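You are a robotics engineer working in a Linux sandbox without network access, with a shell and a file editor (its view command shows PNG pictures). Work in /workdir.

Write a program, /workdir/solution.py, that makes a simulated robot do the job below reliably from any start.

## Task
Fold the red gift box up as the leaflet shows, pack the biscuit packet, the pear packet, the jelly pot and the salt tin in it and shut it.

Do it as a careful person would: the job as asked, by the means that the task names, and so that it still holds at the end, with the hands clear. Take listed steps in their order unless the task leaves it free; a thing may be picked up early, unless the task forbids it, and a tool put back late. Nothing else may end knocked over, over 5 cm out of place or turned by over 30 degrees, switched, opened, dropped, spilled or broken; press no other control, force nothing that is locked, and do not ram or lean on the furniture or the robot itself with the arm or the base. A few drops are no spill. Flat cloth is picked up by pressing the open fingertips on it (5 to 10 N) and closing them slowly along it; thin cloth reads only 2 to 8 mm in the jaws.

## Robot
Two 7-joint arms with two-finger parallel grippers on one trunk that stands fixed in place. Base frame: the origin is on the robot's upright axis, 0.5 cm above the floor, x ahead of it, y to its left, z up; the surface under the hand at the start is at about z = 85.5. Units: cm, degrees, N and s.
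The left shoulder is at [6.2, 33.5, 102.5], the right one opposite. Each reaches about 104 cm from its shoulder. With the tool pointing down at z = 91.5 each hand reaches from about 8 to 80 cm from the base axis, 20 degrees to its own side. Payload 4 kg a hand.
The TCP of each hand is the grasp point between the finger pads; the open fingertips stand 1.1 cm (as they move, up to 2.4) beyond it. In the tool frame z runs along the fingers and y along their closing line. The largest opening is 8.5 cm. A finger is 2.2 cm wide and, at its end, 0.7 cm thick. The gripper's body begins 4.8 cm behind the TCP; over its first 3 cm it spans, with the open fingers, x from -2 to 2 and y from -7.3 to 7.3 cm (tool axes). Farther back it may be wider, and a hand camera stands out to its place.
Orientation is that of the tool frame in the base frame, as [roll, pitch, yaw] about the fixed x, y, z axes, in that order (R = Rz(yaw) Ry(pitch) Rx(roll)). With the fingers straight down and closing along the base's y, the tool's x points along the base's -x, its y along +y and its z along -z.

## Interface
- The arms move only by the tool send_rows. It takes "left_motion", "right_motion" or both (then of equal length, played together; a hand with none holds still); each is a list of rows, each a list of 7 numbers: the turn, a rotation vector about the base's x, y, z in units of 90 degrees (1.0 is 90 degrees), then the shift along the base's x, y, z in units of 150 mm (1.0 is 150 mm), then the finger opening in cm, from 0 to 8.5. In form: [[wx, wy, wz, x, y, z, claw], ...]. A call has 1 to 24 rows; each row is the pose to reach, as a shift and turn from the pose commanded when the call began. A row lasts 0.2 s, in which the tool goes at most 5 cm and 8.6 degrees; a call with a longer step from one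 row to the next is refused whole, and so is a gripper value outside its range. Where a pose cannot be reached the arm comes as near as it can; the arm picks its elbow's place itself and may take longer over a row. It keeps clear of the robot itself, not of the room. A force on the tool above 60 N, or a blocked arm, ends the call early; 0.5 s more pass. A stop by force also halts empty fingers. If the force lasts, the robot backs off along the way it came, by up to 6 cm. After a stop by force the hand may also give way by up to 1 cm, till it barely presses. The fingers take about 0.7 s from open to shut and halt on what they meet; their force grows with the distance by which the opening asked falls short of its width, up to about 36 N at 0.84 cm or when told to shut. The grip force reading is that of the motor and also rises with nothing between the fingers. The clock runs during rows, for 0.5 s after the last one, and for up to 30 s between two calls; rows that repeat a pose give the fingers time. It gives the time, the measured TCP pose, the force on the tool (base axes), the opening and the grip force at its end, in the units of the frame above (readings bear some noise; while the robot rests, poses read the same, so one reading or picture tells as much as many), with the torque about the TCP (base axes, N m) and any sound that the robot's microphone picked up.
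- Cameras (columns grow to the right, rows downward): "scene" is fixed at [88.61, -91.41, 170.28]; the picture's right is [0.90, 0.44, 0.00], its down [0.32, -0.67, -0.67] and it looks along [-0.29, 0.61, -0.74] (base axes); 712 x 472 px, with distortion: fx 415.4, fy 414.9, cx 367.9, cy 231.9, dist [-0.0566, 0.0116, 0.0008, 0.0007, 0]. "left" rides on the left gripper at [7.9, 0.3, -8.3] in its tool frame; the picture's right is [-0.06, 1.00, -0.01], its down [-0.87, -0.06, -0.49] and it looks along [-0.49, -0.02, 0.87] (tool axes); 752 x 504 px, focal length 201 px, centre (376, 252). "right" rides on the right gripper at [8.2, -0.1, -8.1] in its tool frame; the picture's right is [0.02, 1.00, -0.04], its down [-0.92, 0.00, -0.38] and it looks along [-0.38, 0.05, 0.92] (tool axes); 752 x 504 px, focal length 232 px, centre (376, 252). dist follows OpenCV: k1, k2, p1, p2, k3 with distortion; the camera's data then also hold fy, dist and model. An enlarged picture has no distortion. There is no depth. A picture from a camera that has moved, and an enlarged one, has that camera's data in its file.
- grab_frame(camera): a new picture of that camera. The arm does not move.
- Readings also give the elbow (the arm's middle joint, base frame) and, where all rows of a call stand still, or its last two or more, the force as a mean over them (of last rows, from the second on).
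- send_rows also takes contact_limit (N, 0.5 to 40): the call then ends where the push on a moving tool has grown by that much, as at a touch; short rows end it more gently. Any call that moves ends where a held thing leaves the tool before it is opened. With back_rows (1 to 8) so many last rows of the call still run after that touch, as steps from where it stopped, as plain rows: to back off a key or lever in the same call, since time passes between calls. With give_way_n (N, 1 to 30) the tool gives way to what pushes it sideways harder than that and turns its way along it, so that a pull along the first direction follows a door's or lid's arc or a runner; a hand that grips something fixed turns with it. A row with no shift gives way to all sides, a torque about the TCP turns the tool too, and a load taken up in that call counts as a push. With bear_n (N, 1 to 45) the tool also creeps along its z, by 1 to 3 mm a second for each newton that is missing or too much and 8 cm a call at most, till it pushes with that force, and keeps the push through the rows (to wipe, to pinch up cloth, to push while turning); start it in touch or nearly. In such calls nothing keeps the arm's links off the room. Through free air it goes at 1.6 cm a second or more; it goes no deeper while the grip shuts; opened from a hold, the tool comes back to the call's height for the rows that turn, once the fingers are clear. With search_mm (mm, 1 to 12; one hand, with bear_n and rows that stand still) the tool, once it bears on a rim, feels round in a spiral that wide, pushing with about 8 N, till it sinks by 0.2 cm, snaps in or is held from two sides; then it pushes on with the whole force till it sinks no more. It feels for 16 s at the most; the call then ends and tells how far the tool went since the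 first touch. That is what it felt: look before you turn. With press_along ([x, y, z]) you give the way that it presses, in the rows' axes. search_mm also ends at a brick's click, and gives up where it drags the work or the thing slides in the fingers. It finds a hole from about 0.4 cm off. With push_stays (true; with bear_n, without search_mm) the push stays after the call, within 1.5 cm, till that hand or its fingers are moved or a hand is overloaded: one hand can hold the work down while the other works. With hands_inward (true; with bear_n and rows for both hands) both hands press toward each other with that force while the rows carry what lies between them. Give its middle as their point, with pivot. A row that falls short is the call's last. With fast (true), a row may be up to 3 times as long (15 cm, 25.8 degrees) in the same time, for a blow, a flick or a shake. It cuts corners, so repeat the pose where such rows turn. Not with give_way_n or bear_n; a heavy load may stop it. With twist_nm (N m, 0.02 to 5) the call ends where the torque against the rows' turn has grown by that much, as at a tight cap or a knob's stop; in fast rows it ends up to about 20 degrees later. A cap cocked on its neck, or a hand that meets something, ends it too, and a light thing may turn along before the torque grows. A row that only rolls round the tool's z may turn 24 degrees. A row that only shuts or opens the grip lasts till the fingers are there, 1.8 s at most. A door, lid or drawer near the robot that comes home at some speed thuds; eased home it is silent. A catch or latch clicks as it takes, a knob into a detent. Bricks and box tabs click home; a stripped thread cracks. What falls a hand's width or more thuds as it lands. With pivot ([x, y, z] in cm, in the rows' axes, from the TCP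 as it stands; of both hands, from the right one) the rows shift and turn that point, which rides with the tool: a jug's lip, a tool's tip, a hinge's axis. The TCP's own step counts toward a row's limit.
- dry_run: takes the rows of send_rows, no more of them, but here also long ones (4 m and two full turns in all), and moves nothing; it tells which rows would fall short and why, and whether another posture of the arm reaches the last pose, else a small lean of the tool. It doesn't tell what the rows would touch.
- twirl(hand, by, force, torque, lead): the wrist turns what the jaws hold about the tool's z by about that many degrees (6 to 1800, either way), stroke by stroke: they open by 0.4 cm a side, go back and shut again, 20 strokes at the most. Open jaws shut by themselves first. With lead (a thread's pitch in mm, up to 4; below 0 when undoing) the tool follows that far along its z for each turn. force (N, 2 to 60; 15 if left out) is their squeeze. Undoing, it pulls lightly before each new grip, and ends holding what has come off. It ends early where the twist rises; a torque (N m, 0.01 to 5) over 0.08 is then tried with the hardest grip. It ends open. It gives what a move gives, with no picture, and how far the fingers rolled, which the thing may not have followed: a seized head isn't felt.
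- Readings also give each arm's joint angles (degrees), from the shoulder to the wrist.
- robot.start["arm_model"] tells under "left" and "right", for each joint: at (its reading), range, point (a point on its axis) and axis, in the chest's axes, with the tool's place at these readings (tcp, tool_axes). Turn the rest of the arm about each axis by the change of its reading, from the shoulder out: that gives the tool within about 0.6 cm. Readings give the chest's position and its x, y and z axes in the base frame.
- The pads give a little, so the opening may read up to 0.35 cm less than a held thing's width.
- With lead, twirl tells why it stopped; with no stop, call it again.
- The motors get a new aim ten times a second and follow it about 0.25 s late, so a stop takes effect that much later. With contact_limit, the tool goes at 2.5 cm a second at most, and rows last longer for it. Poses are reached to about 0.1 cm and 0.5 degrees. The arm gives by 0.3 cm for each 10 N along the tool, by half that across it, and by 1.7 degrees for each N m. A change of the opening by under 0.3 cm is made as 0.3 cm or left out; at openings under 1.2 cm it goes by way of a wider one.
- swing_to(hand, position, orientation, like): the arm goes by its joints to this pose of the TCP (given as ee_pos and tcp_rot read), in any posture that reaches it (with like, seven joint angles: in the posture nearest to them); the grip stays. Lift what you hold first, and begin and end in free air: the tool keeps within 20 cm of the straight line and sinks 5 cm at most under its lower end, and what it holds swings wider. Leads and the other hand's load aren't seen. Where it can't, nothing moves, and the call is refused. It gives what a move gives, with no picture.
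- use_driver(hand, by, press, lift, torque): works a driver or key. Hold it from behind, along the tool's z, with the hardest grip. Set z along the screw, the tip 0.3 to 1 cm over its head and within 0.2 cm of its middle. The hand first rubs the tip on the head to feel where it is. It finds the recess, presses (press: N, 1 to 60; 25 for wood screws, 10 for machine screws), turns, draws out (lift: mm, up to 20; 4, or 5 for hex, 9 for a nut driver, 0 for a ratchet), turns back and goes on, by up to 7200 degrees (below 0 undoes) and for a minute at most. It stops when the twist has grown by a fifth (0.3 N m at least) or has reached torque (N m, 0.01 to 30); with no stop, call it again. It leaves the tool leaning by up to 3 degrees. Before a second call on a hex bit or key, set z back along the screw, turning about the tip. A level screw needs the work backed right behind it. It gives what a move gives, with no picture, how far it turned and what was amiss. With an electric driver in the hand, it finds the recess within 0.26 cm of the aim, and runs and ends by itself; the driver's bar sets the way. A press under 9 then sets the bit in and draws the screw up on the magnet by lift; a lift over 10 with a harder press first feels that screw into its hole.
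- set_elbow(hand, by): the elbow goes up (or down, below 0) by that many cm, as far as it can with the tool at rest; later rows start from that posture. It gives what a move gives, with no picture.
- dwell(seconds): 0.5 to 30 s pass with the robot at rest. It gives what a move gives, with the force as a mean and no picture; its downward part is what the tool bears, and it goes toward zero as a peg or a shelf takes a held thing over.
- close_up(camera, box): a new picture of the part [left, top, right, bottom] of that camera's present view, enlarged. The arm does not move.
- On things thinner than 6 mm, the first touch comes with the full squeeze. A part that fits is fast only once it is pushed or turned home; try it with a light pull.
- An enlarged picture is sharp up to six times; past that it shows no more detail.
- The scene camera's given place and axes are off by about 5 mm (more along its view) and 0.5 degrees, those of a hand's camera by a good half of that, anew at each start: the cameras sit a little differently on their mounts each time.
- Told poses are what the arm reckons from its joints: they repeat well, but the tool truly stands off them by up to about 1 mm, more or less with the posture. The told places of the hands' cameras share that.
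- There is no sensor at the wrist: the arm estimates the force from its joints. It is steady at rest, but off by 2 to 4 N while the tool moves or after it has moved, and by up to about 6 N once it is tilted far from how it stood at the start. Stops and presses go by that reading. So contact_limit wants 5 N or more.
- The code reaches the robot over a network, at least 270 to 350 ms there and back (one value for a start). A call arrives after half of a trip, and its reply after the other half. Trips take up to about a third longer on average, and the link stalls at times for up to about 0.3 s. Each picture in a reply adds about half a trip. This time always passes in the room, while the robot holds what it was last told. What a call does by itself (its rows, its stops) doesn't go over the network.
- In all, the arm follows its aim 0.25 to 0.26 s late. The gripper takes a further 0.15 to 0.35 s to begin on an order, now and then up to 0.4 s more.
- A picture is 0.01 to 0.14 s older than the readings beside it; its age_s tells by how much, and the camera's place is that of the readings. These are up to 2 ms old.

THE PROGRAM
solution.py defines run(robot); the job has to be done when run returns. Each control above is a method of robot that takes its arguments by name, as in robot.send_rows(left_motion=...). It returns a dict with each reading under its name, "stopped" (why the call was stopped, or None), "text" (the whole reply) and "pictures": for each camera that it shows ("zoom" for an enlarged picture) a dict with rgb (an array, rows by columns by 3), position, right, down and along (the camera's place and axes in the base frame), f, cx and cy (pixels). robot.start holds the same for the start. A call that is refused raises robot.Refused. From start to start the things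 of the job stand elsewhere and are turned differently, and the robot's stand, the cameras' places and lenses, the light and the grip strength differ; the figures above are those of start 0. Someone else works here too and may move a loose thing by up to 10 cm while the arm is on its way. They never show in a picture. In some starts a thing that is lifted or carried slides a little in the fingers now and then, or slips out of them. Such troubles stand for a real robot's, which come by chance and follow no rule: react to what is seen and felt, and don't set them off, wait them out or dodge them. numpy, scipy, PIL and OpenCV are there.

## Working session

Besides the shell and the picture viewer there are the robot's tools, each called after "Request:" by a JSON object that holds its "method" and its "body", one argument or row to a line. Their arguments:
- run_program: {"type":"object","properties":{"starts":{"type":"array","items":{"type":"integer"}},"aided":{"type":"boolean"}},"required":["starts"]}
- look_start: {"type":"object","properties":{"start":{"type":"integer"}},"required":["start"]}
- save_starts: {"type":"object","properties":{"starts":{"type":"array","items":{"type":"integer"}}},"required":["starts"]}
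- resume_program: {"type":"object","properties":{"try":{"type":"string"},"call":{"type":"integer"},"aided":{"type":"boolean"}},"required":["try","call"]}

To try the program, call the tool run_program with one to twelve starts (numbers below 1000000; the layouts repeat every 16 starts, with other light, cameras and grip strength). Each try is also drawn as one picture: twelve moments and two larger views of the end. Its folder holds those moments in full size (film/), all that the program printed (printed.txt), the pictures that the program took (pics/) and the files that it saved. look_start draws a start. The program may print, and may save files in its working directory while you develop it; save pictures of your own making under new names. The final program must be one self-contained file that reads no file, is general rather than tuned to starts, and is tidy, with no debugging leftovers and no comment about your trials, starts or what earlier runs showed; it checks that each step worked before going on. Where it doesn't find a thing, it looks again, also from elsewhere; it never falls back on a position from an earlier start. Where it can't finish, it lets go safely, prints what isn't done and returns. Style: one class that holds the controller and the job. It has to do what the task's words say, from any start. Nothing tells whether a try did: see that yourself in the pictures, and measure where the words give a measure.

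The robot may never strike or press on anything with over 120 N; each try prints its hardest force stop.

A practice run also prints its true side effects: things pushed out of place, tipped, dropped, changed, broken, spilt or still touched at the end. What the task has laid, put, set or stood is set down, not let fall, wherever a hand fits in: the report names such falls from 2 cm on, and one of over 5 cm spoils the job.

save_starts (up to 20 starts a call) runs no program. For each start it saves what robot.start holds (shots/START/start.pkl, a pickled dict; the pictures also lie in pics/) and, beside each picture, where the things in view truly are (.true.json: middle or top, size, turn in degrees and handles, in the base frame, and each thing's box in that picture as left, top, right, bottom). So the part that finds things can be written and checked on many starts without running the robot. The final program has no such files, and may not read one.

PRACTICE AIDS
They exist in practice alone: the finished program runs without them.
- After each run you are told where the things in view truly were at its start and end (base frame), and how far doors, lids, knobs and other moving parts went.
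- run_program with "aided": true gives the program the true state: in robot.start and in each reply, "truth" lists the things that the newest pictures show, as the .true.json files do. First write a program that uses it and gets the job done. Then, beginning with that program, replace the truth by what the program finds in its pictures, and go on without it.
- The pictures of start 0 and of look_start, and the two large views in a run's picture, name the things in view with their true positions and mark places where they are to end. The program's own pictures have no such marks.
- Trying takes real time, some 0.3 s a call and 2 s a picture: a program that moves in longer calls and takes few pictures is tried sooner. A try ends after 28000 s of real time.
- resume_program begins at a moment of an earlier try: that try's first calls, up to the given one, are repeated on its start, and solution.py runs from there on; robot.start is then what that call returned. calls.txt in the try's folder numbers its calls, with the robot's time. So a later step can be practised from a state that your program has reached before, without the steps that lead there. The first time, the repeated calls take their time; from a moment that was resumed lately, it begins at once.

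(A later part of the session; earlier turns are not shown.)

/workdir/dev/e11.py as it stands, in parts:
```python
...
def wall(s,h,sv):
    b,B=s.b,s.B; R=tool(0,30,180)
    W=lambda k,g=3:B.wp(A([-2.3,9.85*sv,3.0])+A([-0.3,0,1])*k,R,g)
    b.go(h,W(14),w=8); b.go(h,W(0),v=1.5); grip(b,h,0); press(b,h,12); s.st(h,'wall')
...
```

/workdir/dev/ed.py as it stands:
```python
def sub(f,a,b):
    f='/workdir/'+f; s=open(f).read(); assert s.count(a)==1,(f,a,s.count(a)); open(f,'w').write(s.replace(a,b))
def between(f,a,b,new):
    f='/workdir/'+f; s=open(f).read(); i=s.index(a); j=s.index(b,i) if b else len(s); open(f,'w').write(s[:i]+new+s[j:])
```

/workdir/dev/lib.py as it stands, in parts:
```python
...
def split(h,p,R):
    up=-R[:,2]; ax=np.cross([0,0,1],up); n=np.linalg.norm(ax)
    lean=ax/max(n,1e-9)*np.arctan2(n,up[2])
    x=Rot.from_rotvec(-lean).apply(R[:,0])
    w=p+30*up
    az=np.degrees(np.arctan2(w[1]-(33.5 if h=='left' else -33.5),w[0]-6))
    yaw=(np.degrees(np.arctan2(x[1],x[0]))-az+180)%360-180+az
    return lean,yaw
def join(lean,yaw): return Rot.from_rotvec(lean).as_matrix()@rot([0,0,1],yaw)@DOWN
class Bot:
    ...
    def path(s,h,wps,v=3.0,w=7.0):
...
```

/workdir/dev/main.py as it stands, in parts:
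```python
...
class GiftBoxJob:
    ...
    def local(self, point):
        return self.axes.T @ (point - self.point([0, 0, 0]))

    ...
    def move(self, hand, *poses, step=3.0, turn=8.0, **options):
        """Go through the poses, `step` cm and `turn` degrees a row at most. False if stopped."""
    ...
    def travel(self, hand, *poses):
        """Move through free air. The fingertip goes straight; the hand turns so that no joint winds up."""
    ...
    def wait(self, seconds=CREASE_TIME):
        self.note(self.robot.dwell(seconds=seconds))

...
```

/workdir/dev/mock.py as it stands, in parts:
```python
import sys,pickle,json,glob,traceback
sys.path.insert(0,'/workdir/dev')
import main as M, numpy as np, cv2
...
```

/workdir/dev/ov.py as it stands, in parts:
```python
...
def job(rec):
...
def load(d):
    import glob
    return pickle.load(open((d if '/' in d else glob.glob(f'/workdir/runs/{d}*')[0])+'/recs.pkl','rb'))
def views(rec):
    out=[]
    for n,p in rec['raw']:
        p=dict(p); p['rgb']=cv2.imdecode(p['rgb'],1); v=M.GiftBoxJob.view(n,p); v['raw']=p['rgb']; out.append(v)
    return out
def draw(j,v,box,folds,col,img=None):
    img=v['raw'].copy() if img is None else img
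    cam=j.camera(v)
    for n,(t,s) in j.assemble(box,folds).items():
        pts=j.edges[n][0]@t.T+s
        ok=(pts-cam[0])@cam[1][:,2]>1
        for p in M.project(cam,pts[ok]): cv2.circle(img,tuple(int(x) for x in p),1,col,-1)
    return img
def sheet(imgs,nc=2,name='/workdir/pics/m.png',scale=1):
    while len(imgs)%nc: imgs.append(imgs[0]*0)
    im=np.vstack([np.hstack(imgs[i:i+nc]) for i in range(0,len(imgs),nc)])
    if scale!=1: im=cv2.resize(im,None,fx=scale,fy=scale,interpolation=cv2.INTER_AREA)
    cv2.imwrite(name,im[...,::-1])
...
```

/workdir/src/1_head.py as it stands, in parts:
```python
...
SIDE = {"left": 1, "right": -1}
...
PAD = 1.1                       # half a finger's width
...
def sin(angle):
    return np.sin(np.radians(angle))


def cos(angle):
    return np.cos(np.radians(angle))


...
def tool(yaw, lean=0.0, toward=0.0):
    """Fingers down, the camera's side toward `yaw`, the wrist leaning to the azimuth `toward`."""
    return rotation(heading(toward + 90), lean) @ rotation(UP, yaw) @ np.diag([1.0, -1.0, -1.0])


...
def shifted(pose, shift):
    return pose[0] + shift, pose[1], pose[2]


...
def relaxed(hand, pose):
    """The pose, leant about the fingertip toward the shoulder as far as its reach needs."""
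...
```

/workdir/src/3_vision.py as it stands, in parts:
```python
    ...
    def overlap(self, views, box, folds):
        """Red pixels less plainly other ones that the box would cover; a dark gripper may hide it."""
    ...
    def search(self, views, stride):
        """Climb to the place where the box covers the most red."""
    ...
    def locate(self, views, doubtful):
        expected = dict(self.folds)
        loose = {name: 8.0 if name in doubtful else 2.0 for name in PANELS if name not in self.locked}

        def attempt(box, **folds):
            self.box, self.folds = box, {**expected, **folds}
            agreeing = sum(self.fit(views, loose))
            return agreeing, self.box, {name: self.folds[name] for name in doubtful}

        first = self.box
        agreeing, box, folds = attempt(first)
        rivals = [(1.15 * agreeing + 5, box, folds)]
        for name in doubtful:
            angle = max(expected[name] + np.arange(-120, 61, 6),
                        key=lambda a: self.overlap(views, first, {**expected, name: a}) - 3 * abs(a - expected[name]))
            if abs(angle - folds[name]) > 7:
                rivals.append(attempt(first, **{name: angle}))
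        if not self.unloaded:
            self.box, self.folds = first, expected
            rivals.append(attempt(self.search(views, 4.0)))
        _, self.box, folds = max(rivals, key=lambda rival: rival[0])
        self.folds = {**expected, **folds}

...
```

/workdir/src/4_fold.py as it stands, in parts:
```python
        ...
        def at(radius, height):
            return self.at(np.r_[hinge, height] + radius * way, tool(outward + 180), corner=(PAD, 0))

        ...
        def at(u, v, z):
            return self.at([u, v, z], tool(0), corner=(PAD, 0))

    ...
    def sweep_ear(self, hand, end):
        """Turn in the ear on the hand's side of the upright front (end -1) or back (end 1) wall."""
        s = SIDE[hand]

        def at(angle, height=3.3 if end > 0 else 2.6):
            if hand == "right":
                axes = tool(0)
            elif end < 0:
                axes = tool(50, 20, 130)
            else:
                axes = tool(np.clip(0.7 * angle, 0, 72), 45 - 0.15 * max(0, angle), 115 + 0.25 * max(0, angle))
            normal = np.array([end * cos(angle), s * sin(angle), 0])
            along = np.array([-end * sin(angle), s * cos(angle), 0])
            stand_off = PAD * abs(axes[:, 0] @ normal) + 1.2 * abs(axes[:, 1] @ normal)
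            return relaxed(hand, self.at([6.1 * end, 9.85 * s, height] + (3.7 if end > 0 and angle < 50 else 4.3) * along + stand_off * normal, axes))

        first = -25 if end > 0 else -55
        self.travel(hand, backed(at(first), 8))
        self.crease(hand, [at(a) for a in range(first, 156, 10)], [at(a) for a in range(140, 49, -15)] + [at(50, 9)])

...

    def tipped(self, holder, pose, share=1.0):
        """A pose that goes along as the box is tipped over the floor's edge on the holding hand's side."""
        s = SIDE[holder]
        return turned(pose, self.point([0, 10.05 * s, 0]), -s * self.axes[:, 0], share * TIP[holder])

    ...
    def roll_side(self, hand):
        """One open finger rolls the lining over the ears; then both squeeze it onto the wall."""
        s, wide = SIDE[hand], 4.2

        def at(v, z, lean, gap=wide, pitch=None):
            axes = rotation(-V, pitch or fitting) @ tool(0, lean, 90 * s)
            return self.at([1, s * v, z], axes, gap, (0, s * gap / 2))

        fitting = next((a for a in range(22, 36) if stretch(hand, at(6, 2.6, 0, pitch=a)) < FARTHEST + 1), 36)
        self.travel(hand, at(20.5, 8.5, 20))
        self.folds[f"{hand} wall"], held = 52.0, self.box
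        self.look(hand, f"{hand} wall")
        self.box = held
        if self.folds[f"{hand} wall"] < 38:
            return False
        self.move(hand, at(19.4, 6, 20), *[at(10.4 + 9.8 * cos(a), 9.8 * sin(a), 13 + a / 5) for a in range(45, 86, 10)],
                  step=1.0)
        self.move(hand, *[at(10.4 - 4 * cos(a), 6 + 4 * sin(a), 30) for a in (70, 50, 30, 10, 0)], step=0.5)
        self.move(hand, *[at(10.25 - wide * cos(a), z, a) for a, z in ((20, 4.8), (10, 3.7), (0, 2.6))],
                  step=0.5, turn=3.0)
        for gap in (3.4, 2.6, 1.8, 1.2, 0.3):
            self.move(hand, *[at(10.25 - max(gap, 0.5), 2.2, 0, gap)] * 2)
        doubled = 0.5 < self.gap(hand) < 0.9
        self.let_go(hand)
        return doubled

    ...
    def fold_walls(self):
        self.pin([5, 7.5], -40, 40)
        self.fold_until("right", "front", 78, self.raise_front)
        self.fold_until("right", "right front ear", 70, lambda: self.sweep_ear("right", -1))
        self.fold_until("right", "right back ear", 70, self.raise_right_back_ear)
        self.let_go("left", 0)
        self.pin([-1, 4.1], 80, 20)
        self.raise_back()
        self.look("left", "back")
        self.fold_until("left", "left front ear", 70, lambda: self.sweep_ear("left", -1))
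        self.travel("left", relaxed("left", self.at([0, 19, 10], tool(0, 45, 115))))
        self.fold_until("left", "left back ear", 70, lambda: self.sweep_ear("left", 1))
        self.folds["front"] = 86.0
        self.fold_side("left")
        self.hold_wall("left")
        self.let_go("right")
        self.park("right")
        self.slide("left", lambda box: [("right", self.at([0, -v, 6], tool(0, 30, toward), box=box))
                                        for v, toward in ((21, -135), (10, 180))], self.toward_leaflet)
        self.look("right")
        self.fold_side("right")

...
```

```bash
cd /workdir && for s in 32 34; do echo == $s; W=170 ./lg 045_start$s 19 62 | grep -v "/travel" ; done
```

```text
== 32
FIT [225, 196, 197, 257, 186, 188]
SURVEY [ 51.1 -11.   -0.2] [-0.07, -0.02, 0.24] dz -0.01 {'left': [-0.2, -0.21, -0.2, -0.07, -0.03, 0.25, -0.05], 'right': [-0.13, -0.06, 0.09, 0.14, -0.12, -0.25, 0.04]}
22 pin l[5.0,7.5,1.1] F[1,2,-1] g0.0 D54
LOOK [-0.03, -0.04, 0.24] moved [-0.0, 0.0, 0.0] []
25 pin/press l[4.9,7.6,0.6] F[3,0,16] g0.0 D53
27 raise_front/pry r[-13.0,5.5,0.0] F[-15,-1,10] g0.0 D46
28 raise_front/pry r[-13.0,5.5,0.0] F[-20,-1,11] g0.0 D46
29 raise_front/pry r[-11.5,5.5,3.9] F[-12,-4,7] g0.0 D48 FW=42
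30 raise_front r[-12.5,5.5,3.4] F[1,0,1] g0.0 D47 FW=36
31 raise_front/crease r[-3.2,-1.8,2.6] F[-10,-2,10] g0.0 D50 FW=148 LFE=-19 RFE=-19
32 crease/wait FW=154 LFE=-44 RFE=-44
33 raise_front/crease r[-11.0,-1.8,9.0] F[0,0,-2] g0.0 D47 FW=91 LFE=-22 RFE=-22
LOOK [-0.1, 0.01, -0.21] moved [0.2, -0.0, 0.4] [('FW', 91, 91.0)]
36 sweep_ear/crease r[-1.8,-12.8,3.2] F[-14,-39,18] g0.0 D49 RFE=44 LO=5 RO=-21 RT=16 LBE=4 box[0.7,0.8,3.8]t5
37 sweep_ear/crease r[-1.4,-12.6,3.3] F[0,-1,-2] g0.0 D49 RFE=40 LO=1 RO=-0 RT=3 LBE=1 box[2.0,1.7,3.8]t0 !STOP stopped in row 5 (right hand): the arm was blocked; the co
38 crease/wait RFE=42 box[2.0,1.7,3.8]t0 !stops so far: 1
39 sweep_ear/crease r[-4.0,-13.6,9.1] F[1,0,0] g0.0 D49 FW=83 RFE=67 box[1.8,2.2,1.8]t0 !stops so far: 1
LOOK [0.46, 2.22, -1.0] moved [1.5, -0.0, 2.8] [('RFE', 90, 67.0)]
43 raise_right_back_ear/pry r[8.3,-16.0,0.0] F[0,-4,5] g0.0 D58 box[0.5,2.2,-1.0]t0 !stops so far: 1
44 raise_right_back_ear/pry r[8.3,-15.4,0.0] F[0,-3,5] g0.0 D58 box[0.5,2.2,-1.0]t0 !stops so far: 1
45 raise_right_back_ear/pry r[8.2,-14.8,0.0] F[1,-3,5] g0.0 D58 box[0.5,2.2,-1.0]t0 !stops so far: 1
46 raise_right_back_ear/pry r[8.3,-14.6,0.0] F[0,-8,5] g0.0 D58 box[0.5,2.2,-1.0]t0 !stops so far: 1
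47 raise_right_back_ear/pry r[8.3,-13.3,3.8] F[1,-6,3] g0.0 D60 RBE=41 box[0.5,2.2,-1.0]t0 !stops so far: 1
48 raise_right_back_ear/crease r[8.2,-7.0,2.3] F[0,0,2] g0.0 D60 RBE=134 box[0.5,2.2,-1.0]t0 !stops so far: 1
49 crease/wait box[0.5,2.2,-1.0]t0 !stops so far: 1
50 raise_right_back_ear/crease r[8.2,-15.1,9.1] F[1,0,-1] g0.0 D61 RBE=78 box[0.5,2.2,-1.0]t0 !stops so far: 1
LOOK [0.75, 0.93, -1.92] moved [-0.3, 1.3, 0.9] [('RBE', 85, 78.4)]
52 let_go/ease l[5.2,6.9,2.7] F[1,1,0] g0.0 D54 box[0.7,0.8,-1.9]t0 !stops so far: 1
53 let_go l[5.3,9.3,11.8] F[1,3,-2] g0.0 D56 box[0.7,0.8,-1.9]t0 !stops so far: 1
55 pin l[-1.0,4.1,1.2] F[0,3,0] g0.0 D49 FW=81 box[0.7,0.8,-1.9]t0 !stops so far: 1
56 pin/look RO=-2 box[0.7,0.8,-1.9]t0
LOOK [0.06, 0.02, -0.09] moved [0.6, 0.9, -1.8] []
58 pin l[-1.8,3.2,8.1] F[2,1,-1] g0.0 D51 !stops so far: 1
60 pin l[-1.0,4.1,1.1] F[1,1,1] g0.0 D50 !stops so far: 1
LOOK [0.03, 0.0, -0.01] moved [0.0, 0.0, -0.1] []
== 34
FIT [188, 159, 165, 236, 172, 136]
SURVEY [ 42.5 -22.   -8.8] [0.0, -0.02, -0.23] dz -0.08 {'left': [-0.12, -0.27, 0.18, 0.01, 0.11, 0.17, 0.05], 'right': [0.03, -0.28, -0.34, 0.05, 0.02, -0.25, -0.06]}
22 pin l[5.0,7.6,1.1] F[-1,2,1] g0.0 D56
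LOOK [0.03, -0.04, -0.14] moved [-0.0, 0.0, -0.1] []
25 pin/press l[4.9,7.6,0.7] F[1,0,18] g0.0 D54
27 raise_front/pry r[-13.0,5.5,0.0] F[-15,2,10] g0.0 D36
28 raise_front/pry r[-12.9,5.5,0.0] F[-20,2,10] g0.0 D36
29 raise_front/pry r[-11.0,5.5,3.7] F[1,1,1] g0.0 D38 FW=7 box[0.2,-0.1,0.9]t0
30 raise_front r[-12.7,5.5,3.4] F[1,-2,0] g0.0 D37 box[0.2,-0.1,0.9]t0
31 raise_front/crease r[-2.9,-1.8,2.1] F[0,0,0] g0.0 D40 box[0.2,-0.0,0.9]t0
33 raise_front/crease r[-11.1,-1.8,9.0] F[0,-1,0] g0.0 D38 box[0.2,-0.0,0.9]t0
LOOK [-0.06, 0.04, -0.32] moved [0.3, -0.1, 1.2] [('FW', 7, 7.0)]
36 raise_front/pry r[-12.9,5.5,0.0] F[-14,0,9] g0.0 D36
37 raise_front/pry r[-12.9,5.4,0.0] F[-22,1,11] g0.0 D36
38 raise_front/pry r[-10.9,5.4,3.7] F[-3,-2,0] g0.0 D38 FW=49 box[0.3,-0.0,0.7]t0
39 raise_front r[-12.6,5.5,3.4] F[1,-1,0] g0.0 D37 FW=36 box[0.3,-0.0,0.7]t0
40 raise_front/crease r[-3.2,-1.8,2.5] F[-8,-2,9] g0.0 D40 FW=148 LFE=-19 RFE=-19 box[0.3,-0.0,0.7]t0
41 crease/wait FW=153 LFE=-40 RFE=-40 box[0.3,-0.0,0.7]t0
42 raise_front/crease r[-11.1,-1.8,9.0] F[0,-1,1] g0.0 D38 FW=90 LFE=-19 RFE=-19 box[0.3,-0.0,0.7]t0
LOOK [0.01, 0.02, -0.37] moved [0.2, -0.1, 1.1] [('FW', 90, 90.4)]
45 sweep_ear/crease r[-2.0,-12.9,3.3] F[-13,-39,20] g0.0 D40 LO=5 RO=-21 RFE=46 LBE=4 RT=16 box[0.6,0.6,2.6]t5 bisc[7.4,28.3,2.5]y-27t0 pear[-2.4,29.7,2.5]y-78t0 jell[7.0
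46 sweep_ear/crease r[-1.7,-13.0,3.4] F[2,-2,0] g0.0 D40 LO=1 RO=-1 RFE=38 LBE=1 RT=3 box[1.9,1.4,3.6]t0 bisc[7.8,29.5,2.5]y-26t0 pear[-2.0,30.7,2.5]y-76t0 jell[7.2,40.8,
47 crease/wait box[1.9,1.4,4.6]t0 !stops so far: 1
48 sweep_ear/crease r[-3.9,-13.7,9.0] F[0,-1,0] g0.0 D41 RFE=44 box[1.9,3.1,0.6]t0 bisc[8.4,30.9,2.5]y-24t0 pear[-1.5,31.8,2.5]y-74t0 jell[7.3,42.2,3.0]y64t0 salt[0.2,43.
LOOK [0.17, 2.9, -0.43] moved [1.8, -0.1, 1.1] [('RFE', 90, 43.6)]
51 raise_right_back_ear/pry r[8.1,-15.9,0.0] F[0,-4,3] g0.0 D49 box[0.2,2.9,-0.4]t0 !stops so far: 1
52 raise_right_back_ear/pry r[8.1,-15.2,0.0] F[-1,-3,4] g0.0 D49 box[0.2,2.9,-0.4]t0 !stops so far: 1
53 raise_right_back_ear/pry r[8.1,-14.7,0.0] F[0,-5,4] g0.0 D49 box[0.2,2.9,-0.4]t0 !stops so far: 1
54 raise_right_back_ear/pry r[8.1,-14.2,0.0] F[-1,-4,4] g0.0 D49 box[0.2,2.9,-0.4]t0 !stops so far: 1
55 raise_right_back_ear/pry r[8.1,-12.7,3.7] F[0,-2,0] g0.0 D50 box[0.2,2.9,-0.4]t0 !stops so far: 1
56 raise_right_back_ear/crease r[8.1,-6.9,2.4] F[0,0,0] g0.0 D50 box[0.2,2.9,-0.4]t0 !stops so far: 1
57 crease/wait box[0.2,2.9,-0.4]t0 !stops so far: 1
58 raise_right_back_ear/crease r[8.0,-15.0,9.1] F[0,-2,0] g0.0 D53 box[0.2,2.9,-0.4]t0 !stops so far: 1
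LOOK [0.14, 2.66, 0.03] moved [0.0, 0.2, -0.5] [('RBE', 90, 0.1)]
60 let_go/ease l[3.9,7.5,2.8] F[-1,2,2] g0.0 D55 box[0.1,2.7,0.0]t0 !stops so far: 1
61 let_go l[4.0,10.0,12.0] F[-1,1,0] g0.0 D57 box[0.1,2.7,0.0]t0 !stops so far: 1
```

```bash
cd /workdir && sed -n '/def sweep_ear/,/def raise_back/p' src_bak1/4_fold.py | tail -9; sed -n 30,38p runs/045_start32/calls.txt | cut -c1-150; ./res 045_start32 34 '
hand,s,end="right",-1,-1
def at(angle,height=2.6):
    axes=tool(0)
    normal = np.array([end * cos(angle), s * sin(angle), 0]); along = np.array([-end * sin(angle), s * cos(angle), 0])
    stand_off = PAD * abs(axes[:, 0] @ normal) + 1.2 * abs(axes[:, 1] @ normal)
    return j.at([6.1 * end, 9.85 * s, height] + 4.3 * along + stand_off * normal, axes)
j.travel(hand,backed(at(-55),8))
j.move(hand,*[at(a) for a in range(-55,6,10)],step=1.1); j.snap("scene"); j.snap("left")
for a in range(15,76,10):
    j.move(hand,at(a),step=1.1); j.snap("scene"); j.snap("left")
    if np.linalg.norm(j.force(hand))>12: break
robot.close_up(camera="scene",box=[250,120,470,270])
'
```

```text
            along = np.array([-end * sin(angle), s * cos(angle), 0])
            stand_off = PAD * abs(axes[:, 0] @ normal) + 1.2 * abs(axes[:, 1] @ normal)
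            return relaxed(hand, self.at([6.1 * end, 9.85 * s, height] + 4.3 * along + stand_off * normal, axes))

        first = -25 if end > 0 else -55
        self.travel(hand, backed(at(first), 8))
        self.crease(hand, [at(a) for a in range(first, 156, 10)], [at(a) for a in range(140, 49, -15)] + [at(50, 9)])

    def raise_back(self):
30 70.2 s send_rows
31 74.6 s send_rows
32 83.4 s dwell
33 85.9 s send_rows
34 86.2 s grab_frame
35 88.7 s send_rows
36 94.3 s send_rows
37 96.4 s send_rows
38 105.2 s dwell
```

Request:
{"method": "resume_program", "body": {
  "try": "045_start32",
  "call": 34,
  "aided": true
}}

```text
start 32: the program ran to its end; ended at 104 s after 20 calls; force stops 0; side effects: gift box is still touched; gift box right front ear is still touched; picture: runs/046_start32/film.png
truly, at the start (base frame, cm): red gift box middle [51.0, -11.0, 85.6], turned -90.0 degrees; biscuit packet middle [57.9, 25.7, 88.0], turned 13.0 degrees; red gift box inside top [51.4, -11.0, 85.7], turned -90.0 degrees; pear packet middle [58.0, 16.9, 87.9], turned 37.0 degrees; jelly pot middle [49.5, 16.2, 88.5], turned 45.0 degrees; salt tin middle [47.8, 25.2, 88.0], turned 12.0 degrees; red gift box front wall middle [42.0, -11.0, 85.6], turned to 0.0 degrees (shut 90.0, open 0.0); serving board middle [55.1, 21.7, 86.1], turned -98.0 degrees; red gift box left front ear middle [42.2, 1.6, 85.6], turned to -0.0 degrees (shut 90.0, open 0.0); red gift box right front ear middle [42.1, -23.5, 85.6], turned to -0.0 degrees (shut 90.0, open 0.0); red gift box left inner wall middle [51.1, 8.2, 85.6], turned to 0.0 degrees (shut 90.0, open 0.0); red gift box left outer wall middle [51.1, 2.0, 85.6], turned to 0.0 degrees (shut 90.0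, open 0.0); red gift box right outer wall middle [50.9, -24.0, 85.6], turned to 0.0 degrees (shut 90.0, open 0.0); red gift box left wall top middle [51.1, 5.1, 85.6], turned to 0.0 degrees (shut 90.0, open 0.0); raclette cheese slice middle [50.0, 45.1, 86.3]; red gift box right wall top middle [50.9, -27.1, 85.6], turned to 0.0 degrees (shut 90.0, open 0.0)
truly, at the end (base frame, cm): red gift box middle [51.3, -11.0, 85.9], turned -89.0 degrees; biscuit packet middle [57.9, 25.7, 88.0], turned 13.0 degrees; red gift box inside top [51.7, -11.0, 86.0], turned -89.0 degrees; pear packet middle [58.0, 16.9, 87.9], turned 37.0 degrees; red gift box right front ear middle [47.7, -23.0, 88.6], turned to 38.5 degrees (shut 90.0, open 0.0); red gift box left back ear middle [59.8, 1.8, 85.6], turned to 1.4 degrees (shut 90.0, open 0.0); red gift box right outer wall middle [51.7, -24.0, 85.9], turned to -6.5 degrees (shut 90.0, open 0.0); red gift box left outer wall middle [51.0, 2.0, 85.6], turned to 1.5 degrees (shut 90.0, open 0.0); red gift box right wall top middle [51.7, -27.1, 85.6], turned to 5.2 degrees (shut 90.0, open 0.0); red gift box right inner wall middle [51.8, -30.2, 85.6], turned to 0.0 degrees (shut 90.0, open 0.0); red gift box left wall top middle [50.9, 5.1, 85.6], turned to -0.0 degrees (shut 90.0, open 0.0); red gift box back wall middle [60.3, -10.8, 85.9], turned to -0.0 degrees (shut 90.0, open 0.0); red gift box left inner wall middle [50.8, 8.2, 85.6], turned to -0.0 degrees (shut 90.0, open 0.0); red gift box left front ear middle [44.4, 1.2, 88.4], turned to -22.0 degrees (shut 90.0, open 0.0); red gift box left lid wing middle [69.1, 0.9, 85.6], turned to 1.3 degrees (shut 90.0, open 0.0); red gift box right back ear middle [60.5, -23.3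, 86.2], turned to 0.0 degrees (shut 90.0, open 0.0)
truly, parts that move: red gift box front wall turns from 90 (shut) to 0 (open) degrees: 0 at the start, 0 to 153.8 on the way, 91 at the end; red gift box left front ear turns from 90 (shut) to 0 (open) degrees: -0 at the start, -44.5 to -0 on the way, -22 at the end; red gift box right front ear turns from 90 (shut) to 0 (open) degrees: -0 at the start, -44.5 to 38.5 on the way, 38.5 at the end; red gift box left inner wall turns from 90 (shut) to 0 (open) degrees: 0 at the start, 0 to 0 on the way, -0 at the end; red gift box left outer wall turns from 90 (shut) to 0 (open) degrees: 0 at the start, 0 to 1.5 on the way, 1.5 at the end; red gift box right outer wall turns from 90 (shut) to 0 (open) degrees: 0 at the start, -6.7 to 0 on the way, -6.5 at the end; red gift box left wall top turns from 90 (shut) to 0 (open) degrees: 0 at the start, 0 to 0 on the way, -0 at the end; red gift box right wall top turns from 90 (shut) to 0 (open) degrees: 0 at the start, 0 to 5.2 on the way, 5.2 at the end
```

```bash
cd /workdir && ./lg 046 30 100; ls runs/046_start32/pics | tail -3; cp runs/046_start32/pics/$(ls runs/046_start32/pics | grep zoom | grep png | tail -1) pics/m.png
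```

```text
35 travel r[-10.5,-10.8,10.5] F[0,0,1] g0.0 D45 FW=91 LFE=-22 RFE=-22
36  r[-6.8,-14.1,2.6] F[-1,1,1] g0.0 D43 RFE=9
39  r[-6.3,-14.3,2.6] F[0,0,0] g0.0 D44 RFE=16
42  r[-5.6,-14.3,2.6] F[-1,0,1] g0.0 D44 RFE=24
45  r[-5.0,-14.1,2.6] F[-3,0,1] g0.0 D45 RFE=31
48  r[-4.3,-14.1,2.7] F[-5,-4,4] g0.0 D46 RFE=37
51  r[-3.8,-14.0,2.9] F[-9,-9,8] g0.0 D46 RO=-7 RT=5
067_left.png
068_zoom.json
068_zoom.png
```

View /workdir/pics/m.png

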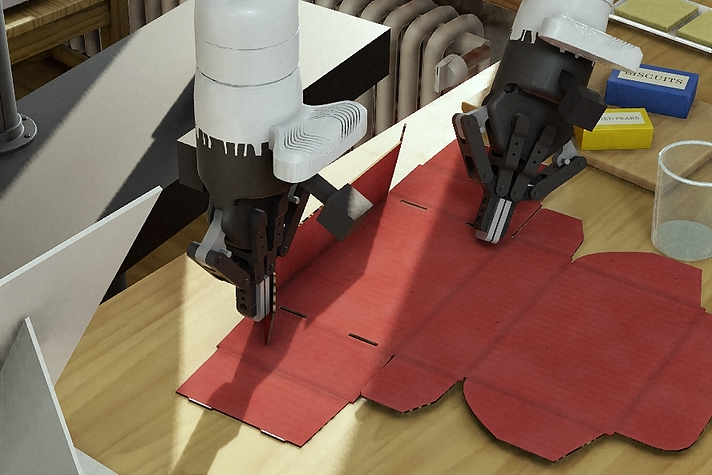

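```bash
cd /workdir && cat dev/ed.py && cat > /tmp/e.py <<'EOF'
import sys; sys.path.insert(0,'/workdir/dev')
from ed import *
f='4_fold'
sub(f,'''        def at(angle, height=3.3 if end > 0 else 2.6):
            if hand == "right":
                axes = tool(0)
''','''        def at(angle, lift=0.0):
            height = lift + (3.3 if end > 0 else np.interp(angle, [-20, 70], [1.5, 2.8]))
            if hand == "right":
                axes = tool(0, np.interp(angle, [50, 110], [15, 0]), -160)
''')
sub(f,'''(end 1) wall."""
        s = SIDE[hand]
''','''(end 1) wall.

        At the front the finger rises as it goes, so that the ear's corner doesn't dig into the side panel.
        """
        s = SIDE[hand]
''')
sub(f,'''            return relaxed(hand, self.at([6.1 * end, 9.85 * s, height] + (3.7 if end > 0 and angle < 50 else 4.3) * along + stand_off * normal, axes))
''','''            radius = 3.7 if end > 0 and angle < 50 else 4.3
            return relaxed(hand, self.at([6.1 * end, 9.85 * s, height] + radius * along + stand_off * normal, axes))
''')
sub(f,'+ [at(50, 9)])','+ [at(50, 6)])')
sub(f,'''    def tipped(self''','''    def push_wing_back(self):
        """Bend the left wing backward, out of the way of the rising side panel."""
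        way = [relaxed("left", self.at([6 + 4.2 * sin(a), 9.25 + 4.2 * cos(a), 12.3], tool(-40, 35, 140), corner=(PAD, 0)))
               for a in range(-30, 46, 15)]
        self.travel("left", shifted(way[0], -2 * self.axes[:, 0]))
        self.move("left", *way, step=0.8)
        self.wait(2)
        self.move("left", *way[::-1])

    def tipped(self''')
sub(f,'''        self.folds["front"] = 86.0
''','''        self.folds["front"] = 86.0
        self.push_wing_back()
''')
between(f,'''        self.folds[f"{hand} wall"], held = 52.0''','''        self.move(hand, *[at(10.25 - wide''','''        self.move(hand, at(19.4, 6, 20), *[at(10.4 + r * cos(a), r * sin(a), 13 + a / 5)
                                           for r, a in zip((9.5, 9, 8.6, 8.3, 8.3), range(45, 86, 10))], step=1.0)
        self.move(hand, *[at(10.4 - r * cos(a), 6 + r * sin(a), 30) for r, a in ((2.3, 70), (2.8, 50), (3.5, 30), (4, 10), (4, 0))],
                  step=0.5)
''')
f='3_vision'
sub(f,'''        if not self.unloaded:
            self.box, self.folds = first, expected
            rivals.append(attempt(self.search(views, 4.0)))
''','''        self.box, self.folds = first, expected
        rivals.append(attempt(self.search(views, 4.0)))
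''')
EOF
python3 /tmp/e.py; sed -n '/def roll_side/,/def seat/p' src/4_fold.py; cat dev/t_loc.py
```

```text
def sub(f,a,b):
    f='/workdir/'+f; s=open(f).read(); assert s.count(a)==1,(f,a,s.count(a)); open(f,'w').write(s.replace(a,b))
def between(f,a,b,new):
    f='/workdir/'+f; s=open(f).read(); i=s.index(a); j=s.index(b,i) if b else len(s); open(f,'w').write(s[:i]+new+s[j:])
    def roll_side(self, hand):
        """One open finger rolls the lining over the ears; then both squeeze it onto the wall."""
        s, wide = SIDE[hand], 4.2

        def at(v, z, lean, gap=wide, pitch=None):
            axes = rotation(-V, pitch or fitting) @ tool(0, lean, 90 * s)
            return self.at([1, s * v, z], axes, gap, (0, s * gap / 2))

        fitting = next((a for a in range(22, 36) if stretch(hand, at(6, 2.6, 0, pitch=a)) < FARTHEST + 1), 36)
        self.travel(hand, at(20.5, 8.5, 20))
        self.folds[f"{hand} wall"], held = 52.0, self.box
        self.look(hand, f"{hand} wall")
        self.box = held
        if self.folds[f"{hand} wall"] < 38:
            return False
        self.move(hand, at(19.4, 6, 20), *[at(10.4 + 9.8 * cos(a), 9.8 * sin(a), 13 + a / 5) for a in range(45, 86, 10)],
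                  step=1.0)
        self.move(hand, *[at(10.4 - 4 * cos(a), 6 + 4 * sin(a), 30) for a in (70, 50, 30, 10, 0)], step=0.5)
        self.move(hand, *[at(10.25 - wide * cos(a), z, a) for a, z in ((20, 4.8), (10, 3.7), (0, 2.6))],
                  step=0.5, turn=3.0)
        for gap in (3.4, 2.6, 1.8, 1.2, 0.3):
            self.move(hand, *[at(10.25 - max(gap, 0.5), 2.2, 0, gap)] * 2)
        doubled = 0.5 < self.gap(hand) < 0.9
        self.let_go(hand)
        return doubled

    def seat_tabs(self, hand):
from ov import *
import time
R=[(d,r) for d in sys.argv[1].split(',') for r in load(d) if r['kind']=='locate']
V=[views(r) for d,r in R]
for M.EDGE_NOISE,M.LOOSE in eval(sys.argv[2]):
    E=[]; t=time.time(); rng=np.random.default_rng(0)
    for (d,r),vs in zip(R,V):
        j=job(r); j.box=r['tb'][:3]+rng.normal(size=3)*[0.3,0.3,1]; j.folds['left wing']=min(90,j.folds['left wing'])
        j.locate(vs,[n for n in r['doubtful'] if n not in j.locked]); E.append(np.r_[j.local(np.r_[r['tb'][:2],0])[:2],r['tb'][2]-j.box[2]])
        if len(sys.argv)>3: print(d,r['n'],''.join(v['name'][0] for v in vs),E[-1].round(2),[(n,round(j.folds[n]),r['tf'].get(n)) for n in r['doubtful']])
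    E=np.array(E); print(M.EDGE_NOISE,M.LOOSE,'mean',E.mean(0).round(2),'sd',E.std(0).round(2),'max',abs(E).max(0).round(2),round((time.time()-t)/len(R),2))Traceback (most recent call last):
  File "/tmp/e.py", line 4, in <module>
    sub(f,'''        def at(angle, height=3.3 if end > 0 else 2.6):
    ~~~^^^^^^^^^^^^^^^^^^^^^^^^^^^^^^^^^^^^^^^^^^^^^^^^^^^^^^^^^^^^
                if hand == "right":
                ^^^^^^^^^^^^^^^^^^^
    ...<4 lines>...
                    axes = tool(0, np.interp(angle, [50, 110], [15, 0]), -160)
                    ^^^^^^^^^^^^^^^^^^^^^^^^^^^^^^^^^^^^^^^^^^^^^^^^^^^^^^^^^^
    ''')
    ^^^^
  File "/workdir/dev/ed.py", line 3, in sub
    f='/workdir/'+f; s=open(f).read(); assert s.count(a)==1,(f,a,s.count(a)); open(f,'w').write(s.replace(a,b))
                       ~~~~^^^
FileNotFoundError: [Errno 2] No such file or directory: '/workdir/4_fold'
```

```bash
cd /workdir && cat > dev/ed.py <<'EOF'
def P(f): return '/workdir/'+(f if '.' in f else f'src/{f}.py')
def sub(f,a,b):
    f=P(f); s=open(f).read(); assert s.count(a)==1,(f,a,s.count(a)); open(f,'w').write(s.replace(a,b))
def between(f,a,b,new):
    f=P(f); s=open(f).read(); i=s.index(a); j=s.index(b,i) if b else len(s); open(f,'w').write(s[:i]+new+s[j:])
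EOF
python3 /tmp/e.py; cat dev/ov.py | head -30; cat > dev/t_loc2.py <<'EOF'
from ov import *
import time,multiprocessing as mp
def one(d):
    out=[]
    for r in load(d):
        if r['kind']!='locate' or r['tb'] is None: continue
        vs=[v for v in views(r)]; j=job(r); t=time.time()
        j.locate(vs,r['doubtful']); e=np.r_[j.local(np.r_[r['tb'][:2],0])[:2],r['tb'][2]-j.box[2]]
        fo=[(n,round(j.folds[n]),r['tf'].get(n),n in r['fresh']) for n in r['doubtful']]
        out.append((d,r['n'],''.join(v['name'][0] for v in vs),e,fo,time.time()-t))
    return out
if __name__=='__main__':
    cv2.setNumThreads(1)
    R=sum(mp.Pool(4).map(one,sys.argv[1].split(',')),[])
    for d,n,c,e,fo,t in R:
        if len(sys.argv)>2 or max(abs(e)/[0.35,0.35,2])>1 or any(b is not None and abs(a-b)>8 for _,a,b,_ in fo): print(d,n,c,e.round(2),fo)
    E=np.array([r[3] for r in R]); print(len(R),'mean',E.mean(0).round(2),'sd',E.std(0).round(2),'t',np.mean([r[5] for r in R]).round(2))
EOF
cd dev && OMP_NUM_THREADS=1 python3 t_loc2.py 045_start32,045_start34,045_start35,045_start36,045_start39,045_start42,045_start43,045_start46; nproc
```

```text
import sys,pickle,types
sys.path.insert(0,'/workdir/dev')
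import main as M, numpy as np, cv2
def job(rec):
    j=M.GiftBoxJob.__new__(M.GiftBoxJob)
    j.edges={n:M.edge_points(p[3]) for n,p in M.PANELS.items()}
    for k,v in pickle.loads(pickle.dumps(rec['state'])).items(): setattr(j,k,v)
    if not hasattr(j,'locked'):
        j.locked={'floor'}
        for h in ('left','right'):
            if j.folds[h+' lining']>80: j.locked|={'front','back'}|{f'{h} {k}' for k in ('wall','rim','lining','front ear','back ear')}; j.folds.update(front=89.,back=88.5)
    j.things={k:M.Thing(*v) for k,v in j.things.items()}
    return j
def load(d):
    import glob
    return pickle.load(open((d if '/' in d else glob.glob(f'/workdir/runs/{d}*')[0])+'/recs.pkl','rb'))
def views(rec):
    out=[]
    for n,p in rec['raw']:
        p=dict(p); p['rgb']=cv2.imdecode(p['rgb'],1); v=M.GiftBoxJob.view(n,p); v['raw']=p['rgb']; out.append(v)
    return out
def draw(j,v,box,folds,col,img=None):
    img=v['raw'].copy() if img is None else img
    cam=j.camera(v)
    for n,(t,s) in j.assemble(box,folds).items():
        pts=j.edges[n][0]@t.T+s
        ok=(pts-cam[0])@cam[1][:,2]>1
        for p in M.project(cam,pts[ok]): cv2.circle(img,tuple(int(x) for x in p),1,col,-1)
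    return img
def sheet(imgs,nc=2,name='/workdir/pics/m.png',scale=1):
045_start32 40 r [ 0.46  2.22 -1.  ] [('right front ear', 90, 67.0, True)]
045_start32 51 r [ 0.75  0.93 -1.92] [('right back ear', 85, 78.4, True)]
045_start32 105 l [ 0.66 -0.31  3.39] [('left back ear', 89, 96.0, True)]
045_start32 119 l [0.14 0.1  0.62] [('left wall', 55, 83.5, False)]
045_start32 144 l [  3.1    2.51 -11.31] [('left wall', 53, -26.3, True)]
045_start32 168 l [ 10.61   1.71 -60.36] [('left wall', 52, 72.1, False)]
045_start34 49 r [ 0.17  2.9  -0.43] [('right front ear', 90, 43.6, True)]
045_start34 59 r [0.14 2.66 0.03] [('right back ear', 90, 0.1, True)]
045_start35 72 l [0.45 0.06 0.75] [('back', 89, 91.8, True)]
045_start35 98 l [0.53 1.07 0.52] [('left wall', 49, 48.9, False)]
045_start35 109 l [ 0.5   0.48 -1.1 ] []
045_start36 110 l [-0.04  0.14  0.64] [('left wall', 48, 84.0, False)]
045_start36 160 l [ 0.27 -0.44  0.18] []
045_start39 97 l [ 0.17 -0.07  0.05] [('left back ear', 90, 101.8, True)]
045_start39 111 l [-0.    0.08  1.11] [('left wall', 51, 91.1, False)]
045_start39 137 l [ 0.15  0.87 -0.03] []
045_start39 151 l [0.12 1.18 0.16] []
045_start42 72 l [0.51 0.1  0.97] [('back', 89, 91.8, True)]
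045_start42 100 l [0.22 0.1  0.96] [('left wall', 42, 51.1, False)]
045_start42 111 l [ 0.41  0.31 -0.02] []
045_start43 72 l [0.62 0.03 1.55] [('back', 90, 91.8, True)]
045_start43 100 l [0.03 0.09 0.62] [('left wall', 51, 91.1, False)]
045_start43 125 l [  2.49   1.97 -16.82] [('left wall', 49, 91.5, False)]
045_start43 148 l [  3.77   2.31 -22.41] [('left wall', 51, 48.7, False)]
045_start46 99 l [ 0.04 -0.07  0.57] [('left wall', 50, 91.1, False)]
045_start46 110 l [ 0.43 -0.63  0.63] []
108 mean [ 0.3   0.23 -0.95] sd [1.13 0.6  6.46] t 0.26
2
```

```bash
cd /workdir/dev && cat > ov3.py <<'EOF'
from ov import *
imgs=[]
for a in sys.argv[1:]:
    d,n=a.split(':')
    r=[r for r in load(d) if r['n']==int(n) and r['kind']=='locate'][0]
    j=job(r); vs=views(r); j.locate(vs,r['doubtful'])
    for v in vs:
        im=draw(j,v,j.box,j.folds,(0,255,0)); im=draw(j,v,r['tb'][:3],{**j.folds,**r['tf']},(0,0,255),im); imgs.append(im)
    print(a,j.overlap(vs,j.box,j.folds),j.overlap(vs,r['tb'][:3],{**j.folds,**r['tf']}))
sheet(imgs,2,scale=0.75)
EOF
python3 ov3.py 045_start34:49 045_start34:59 045_start43:72 045_start39:97
```

```text
045_start34:49 86595.0 96700.0
045_start34:59 94499.0 105479.0
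045_start43:72 48010.0 50240.0
045_start39:97 27752.0 27676.0
```

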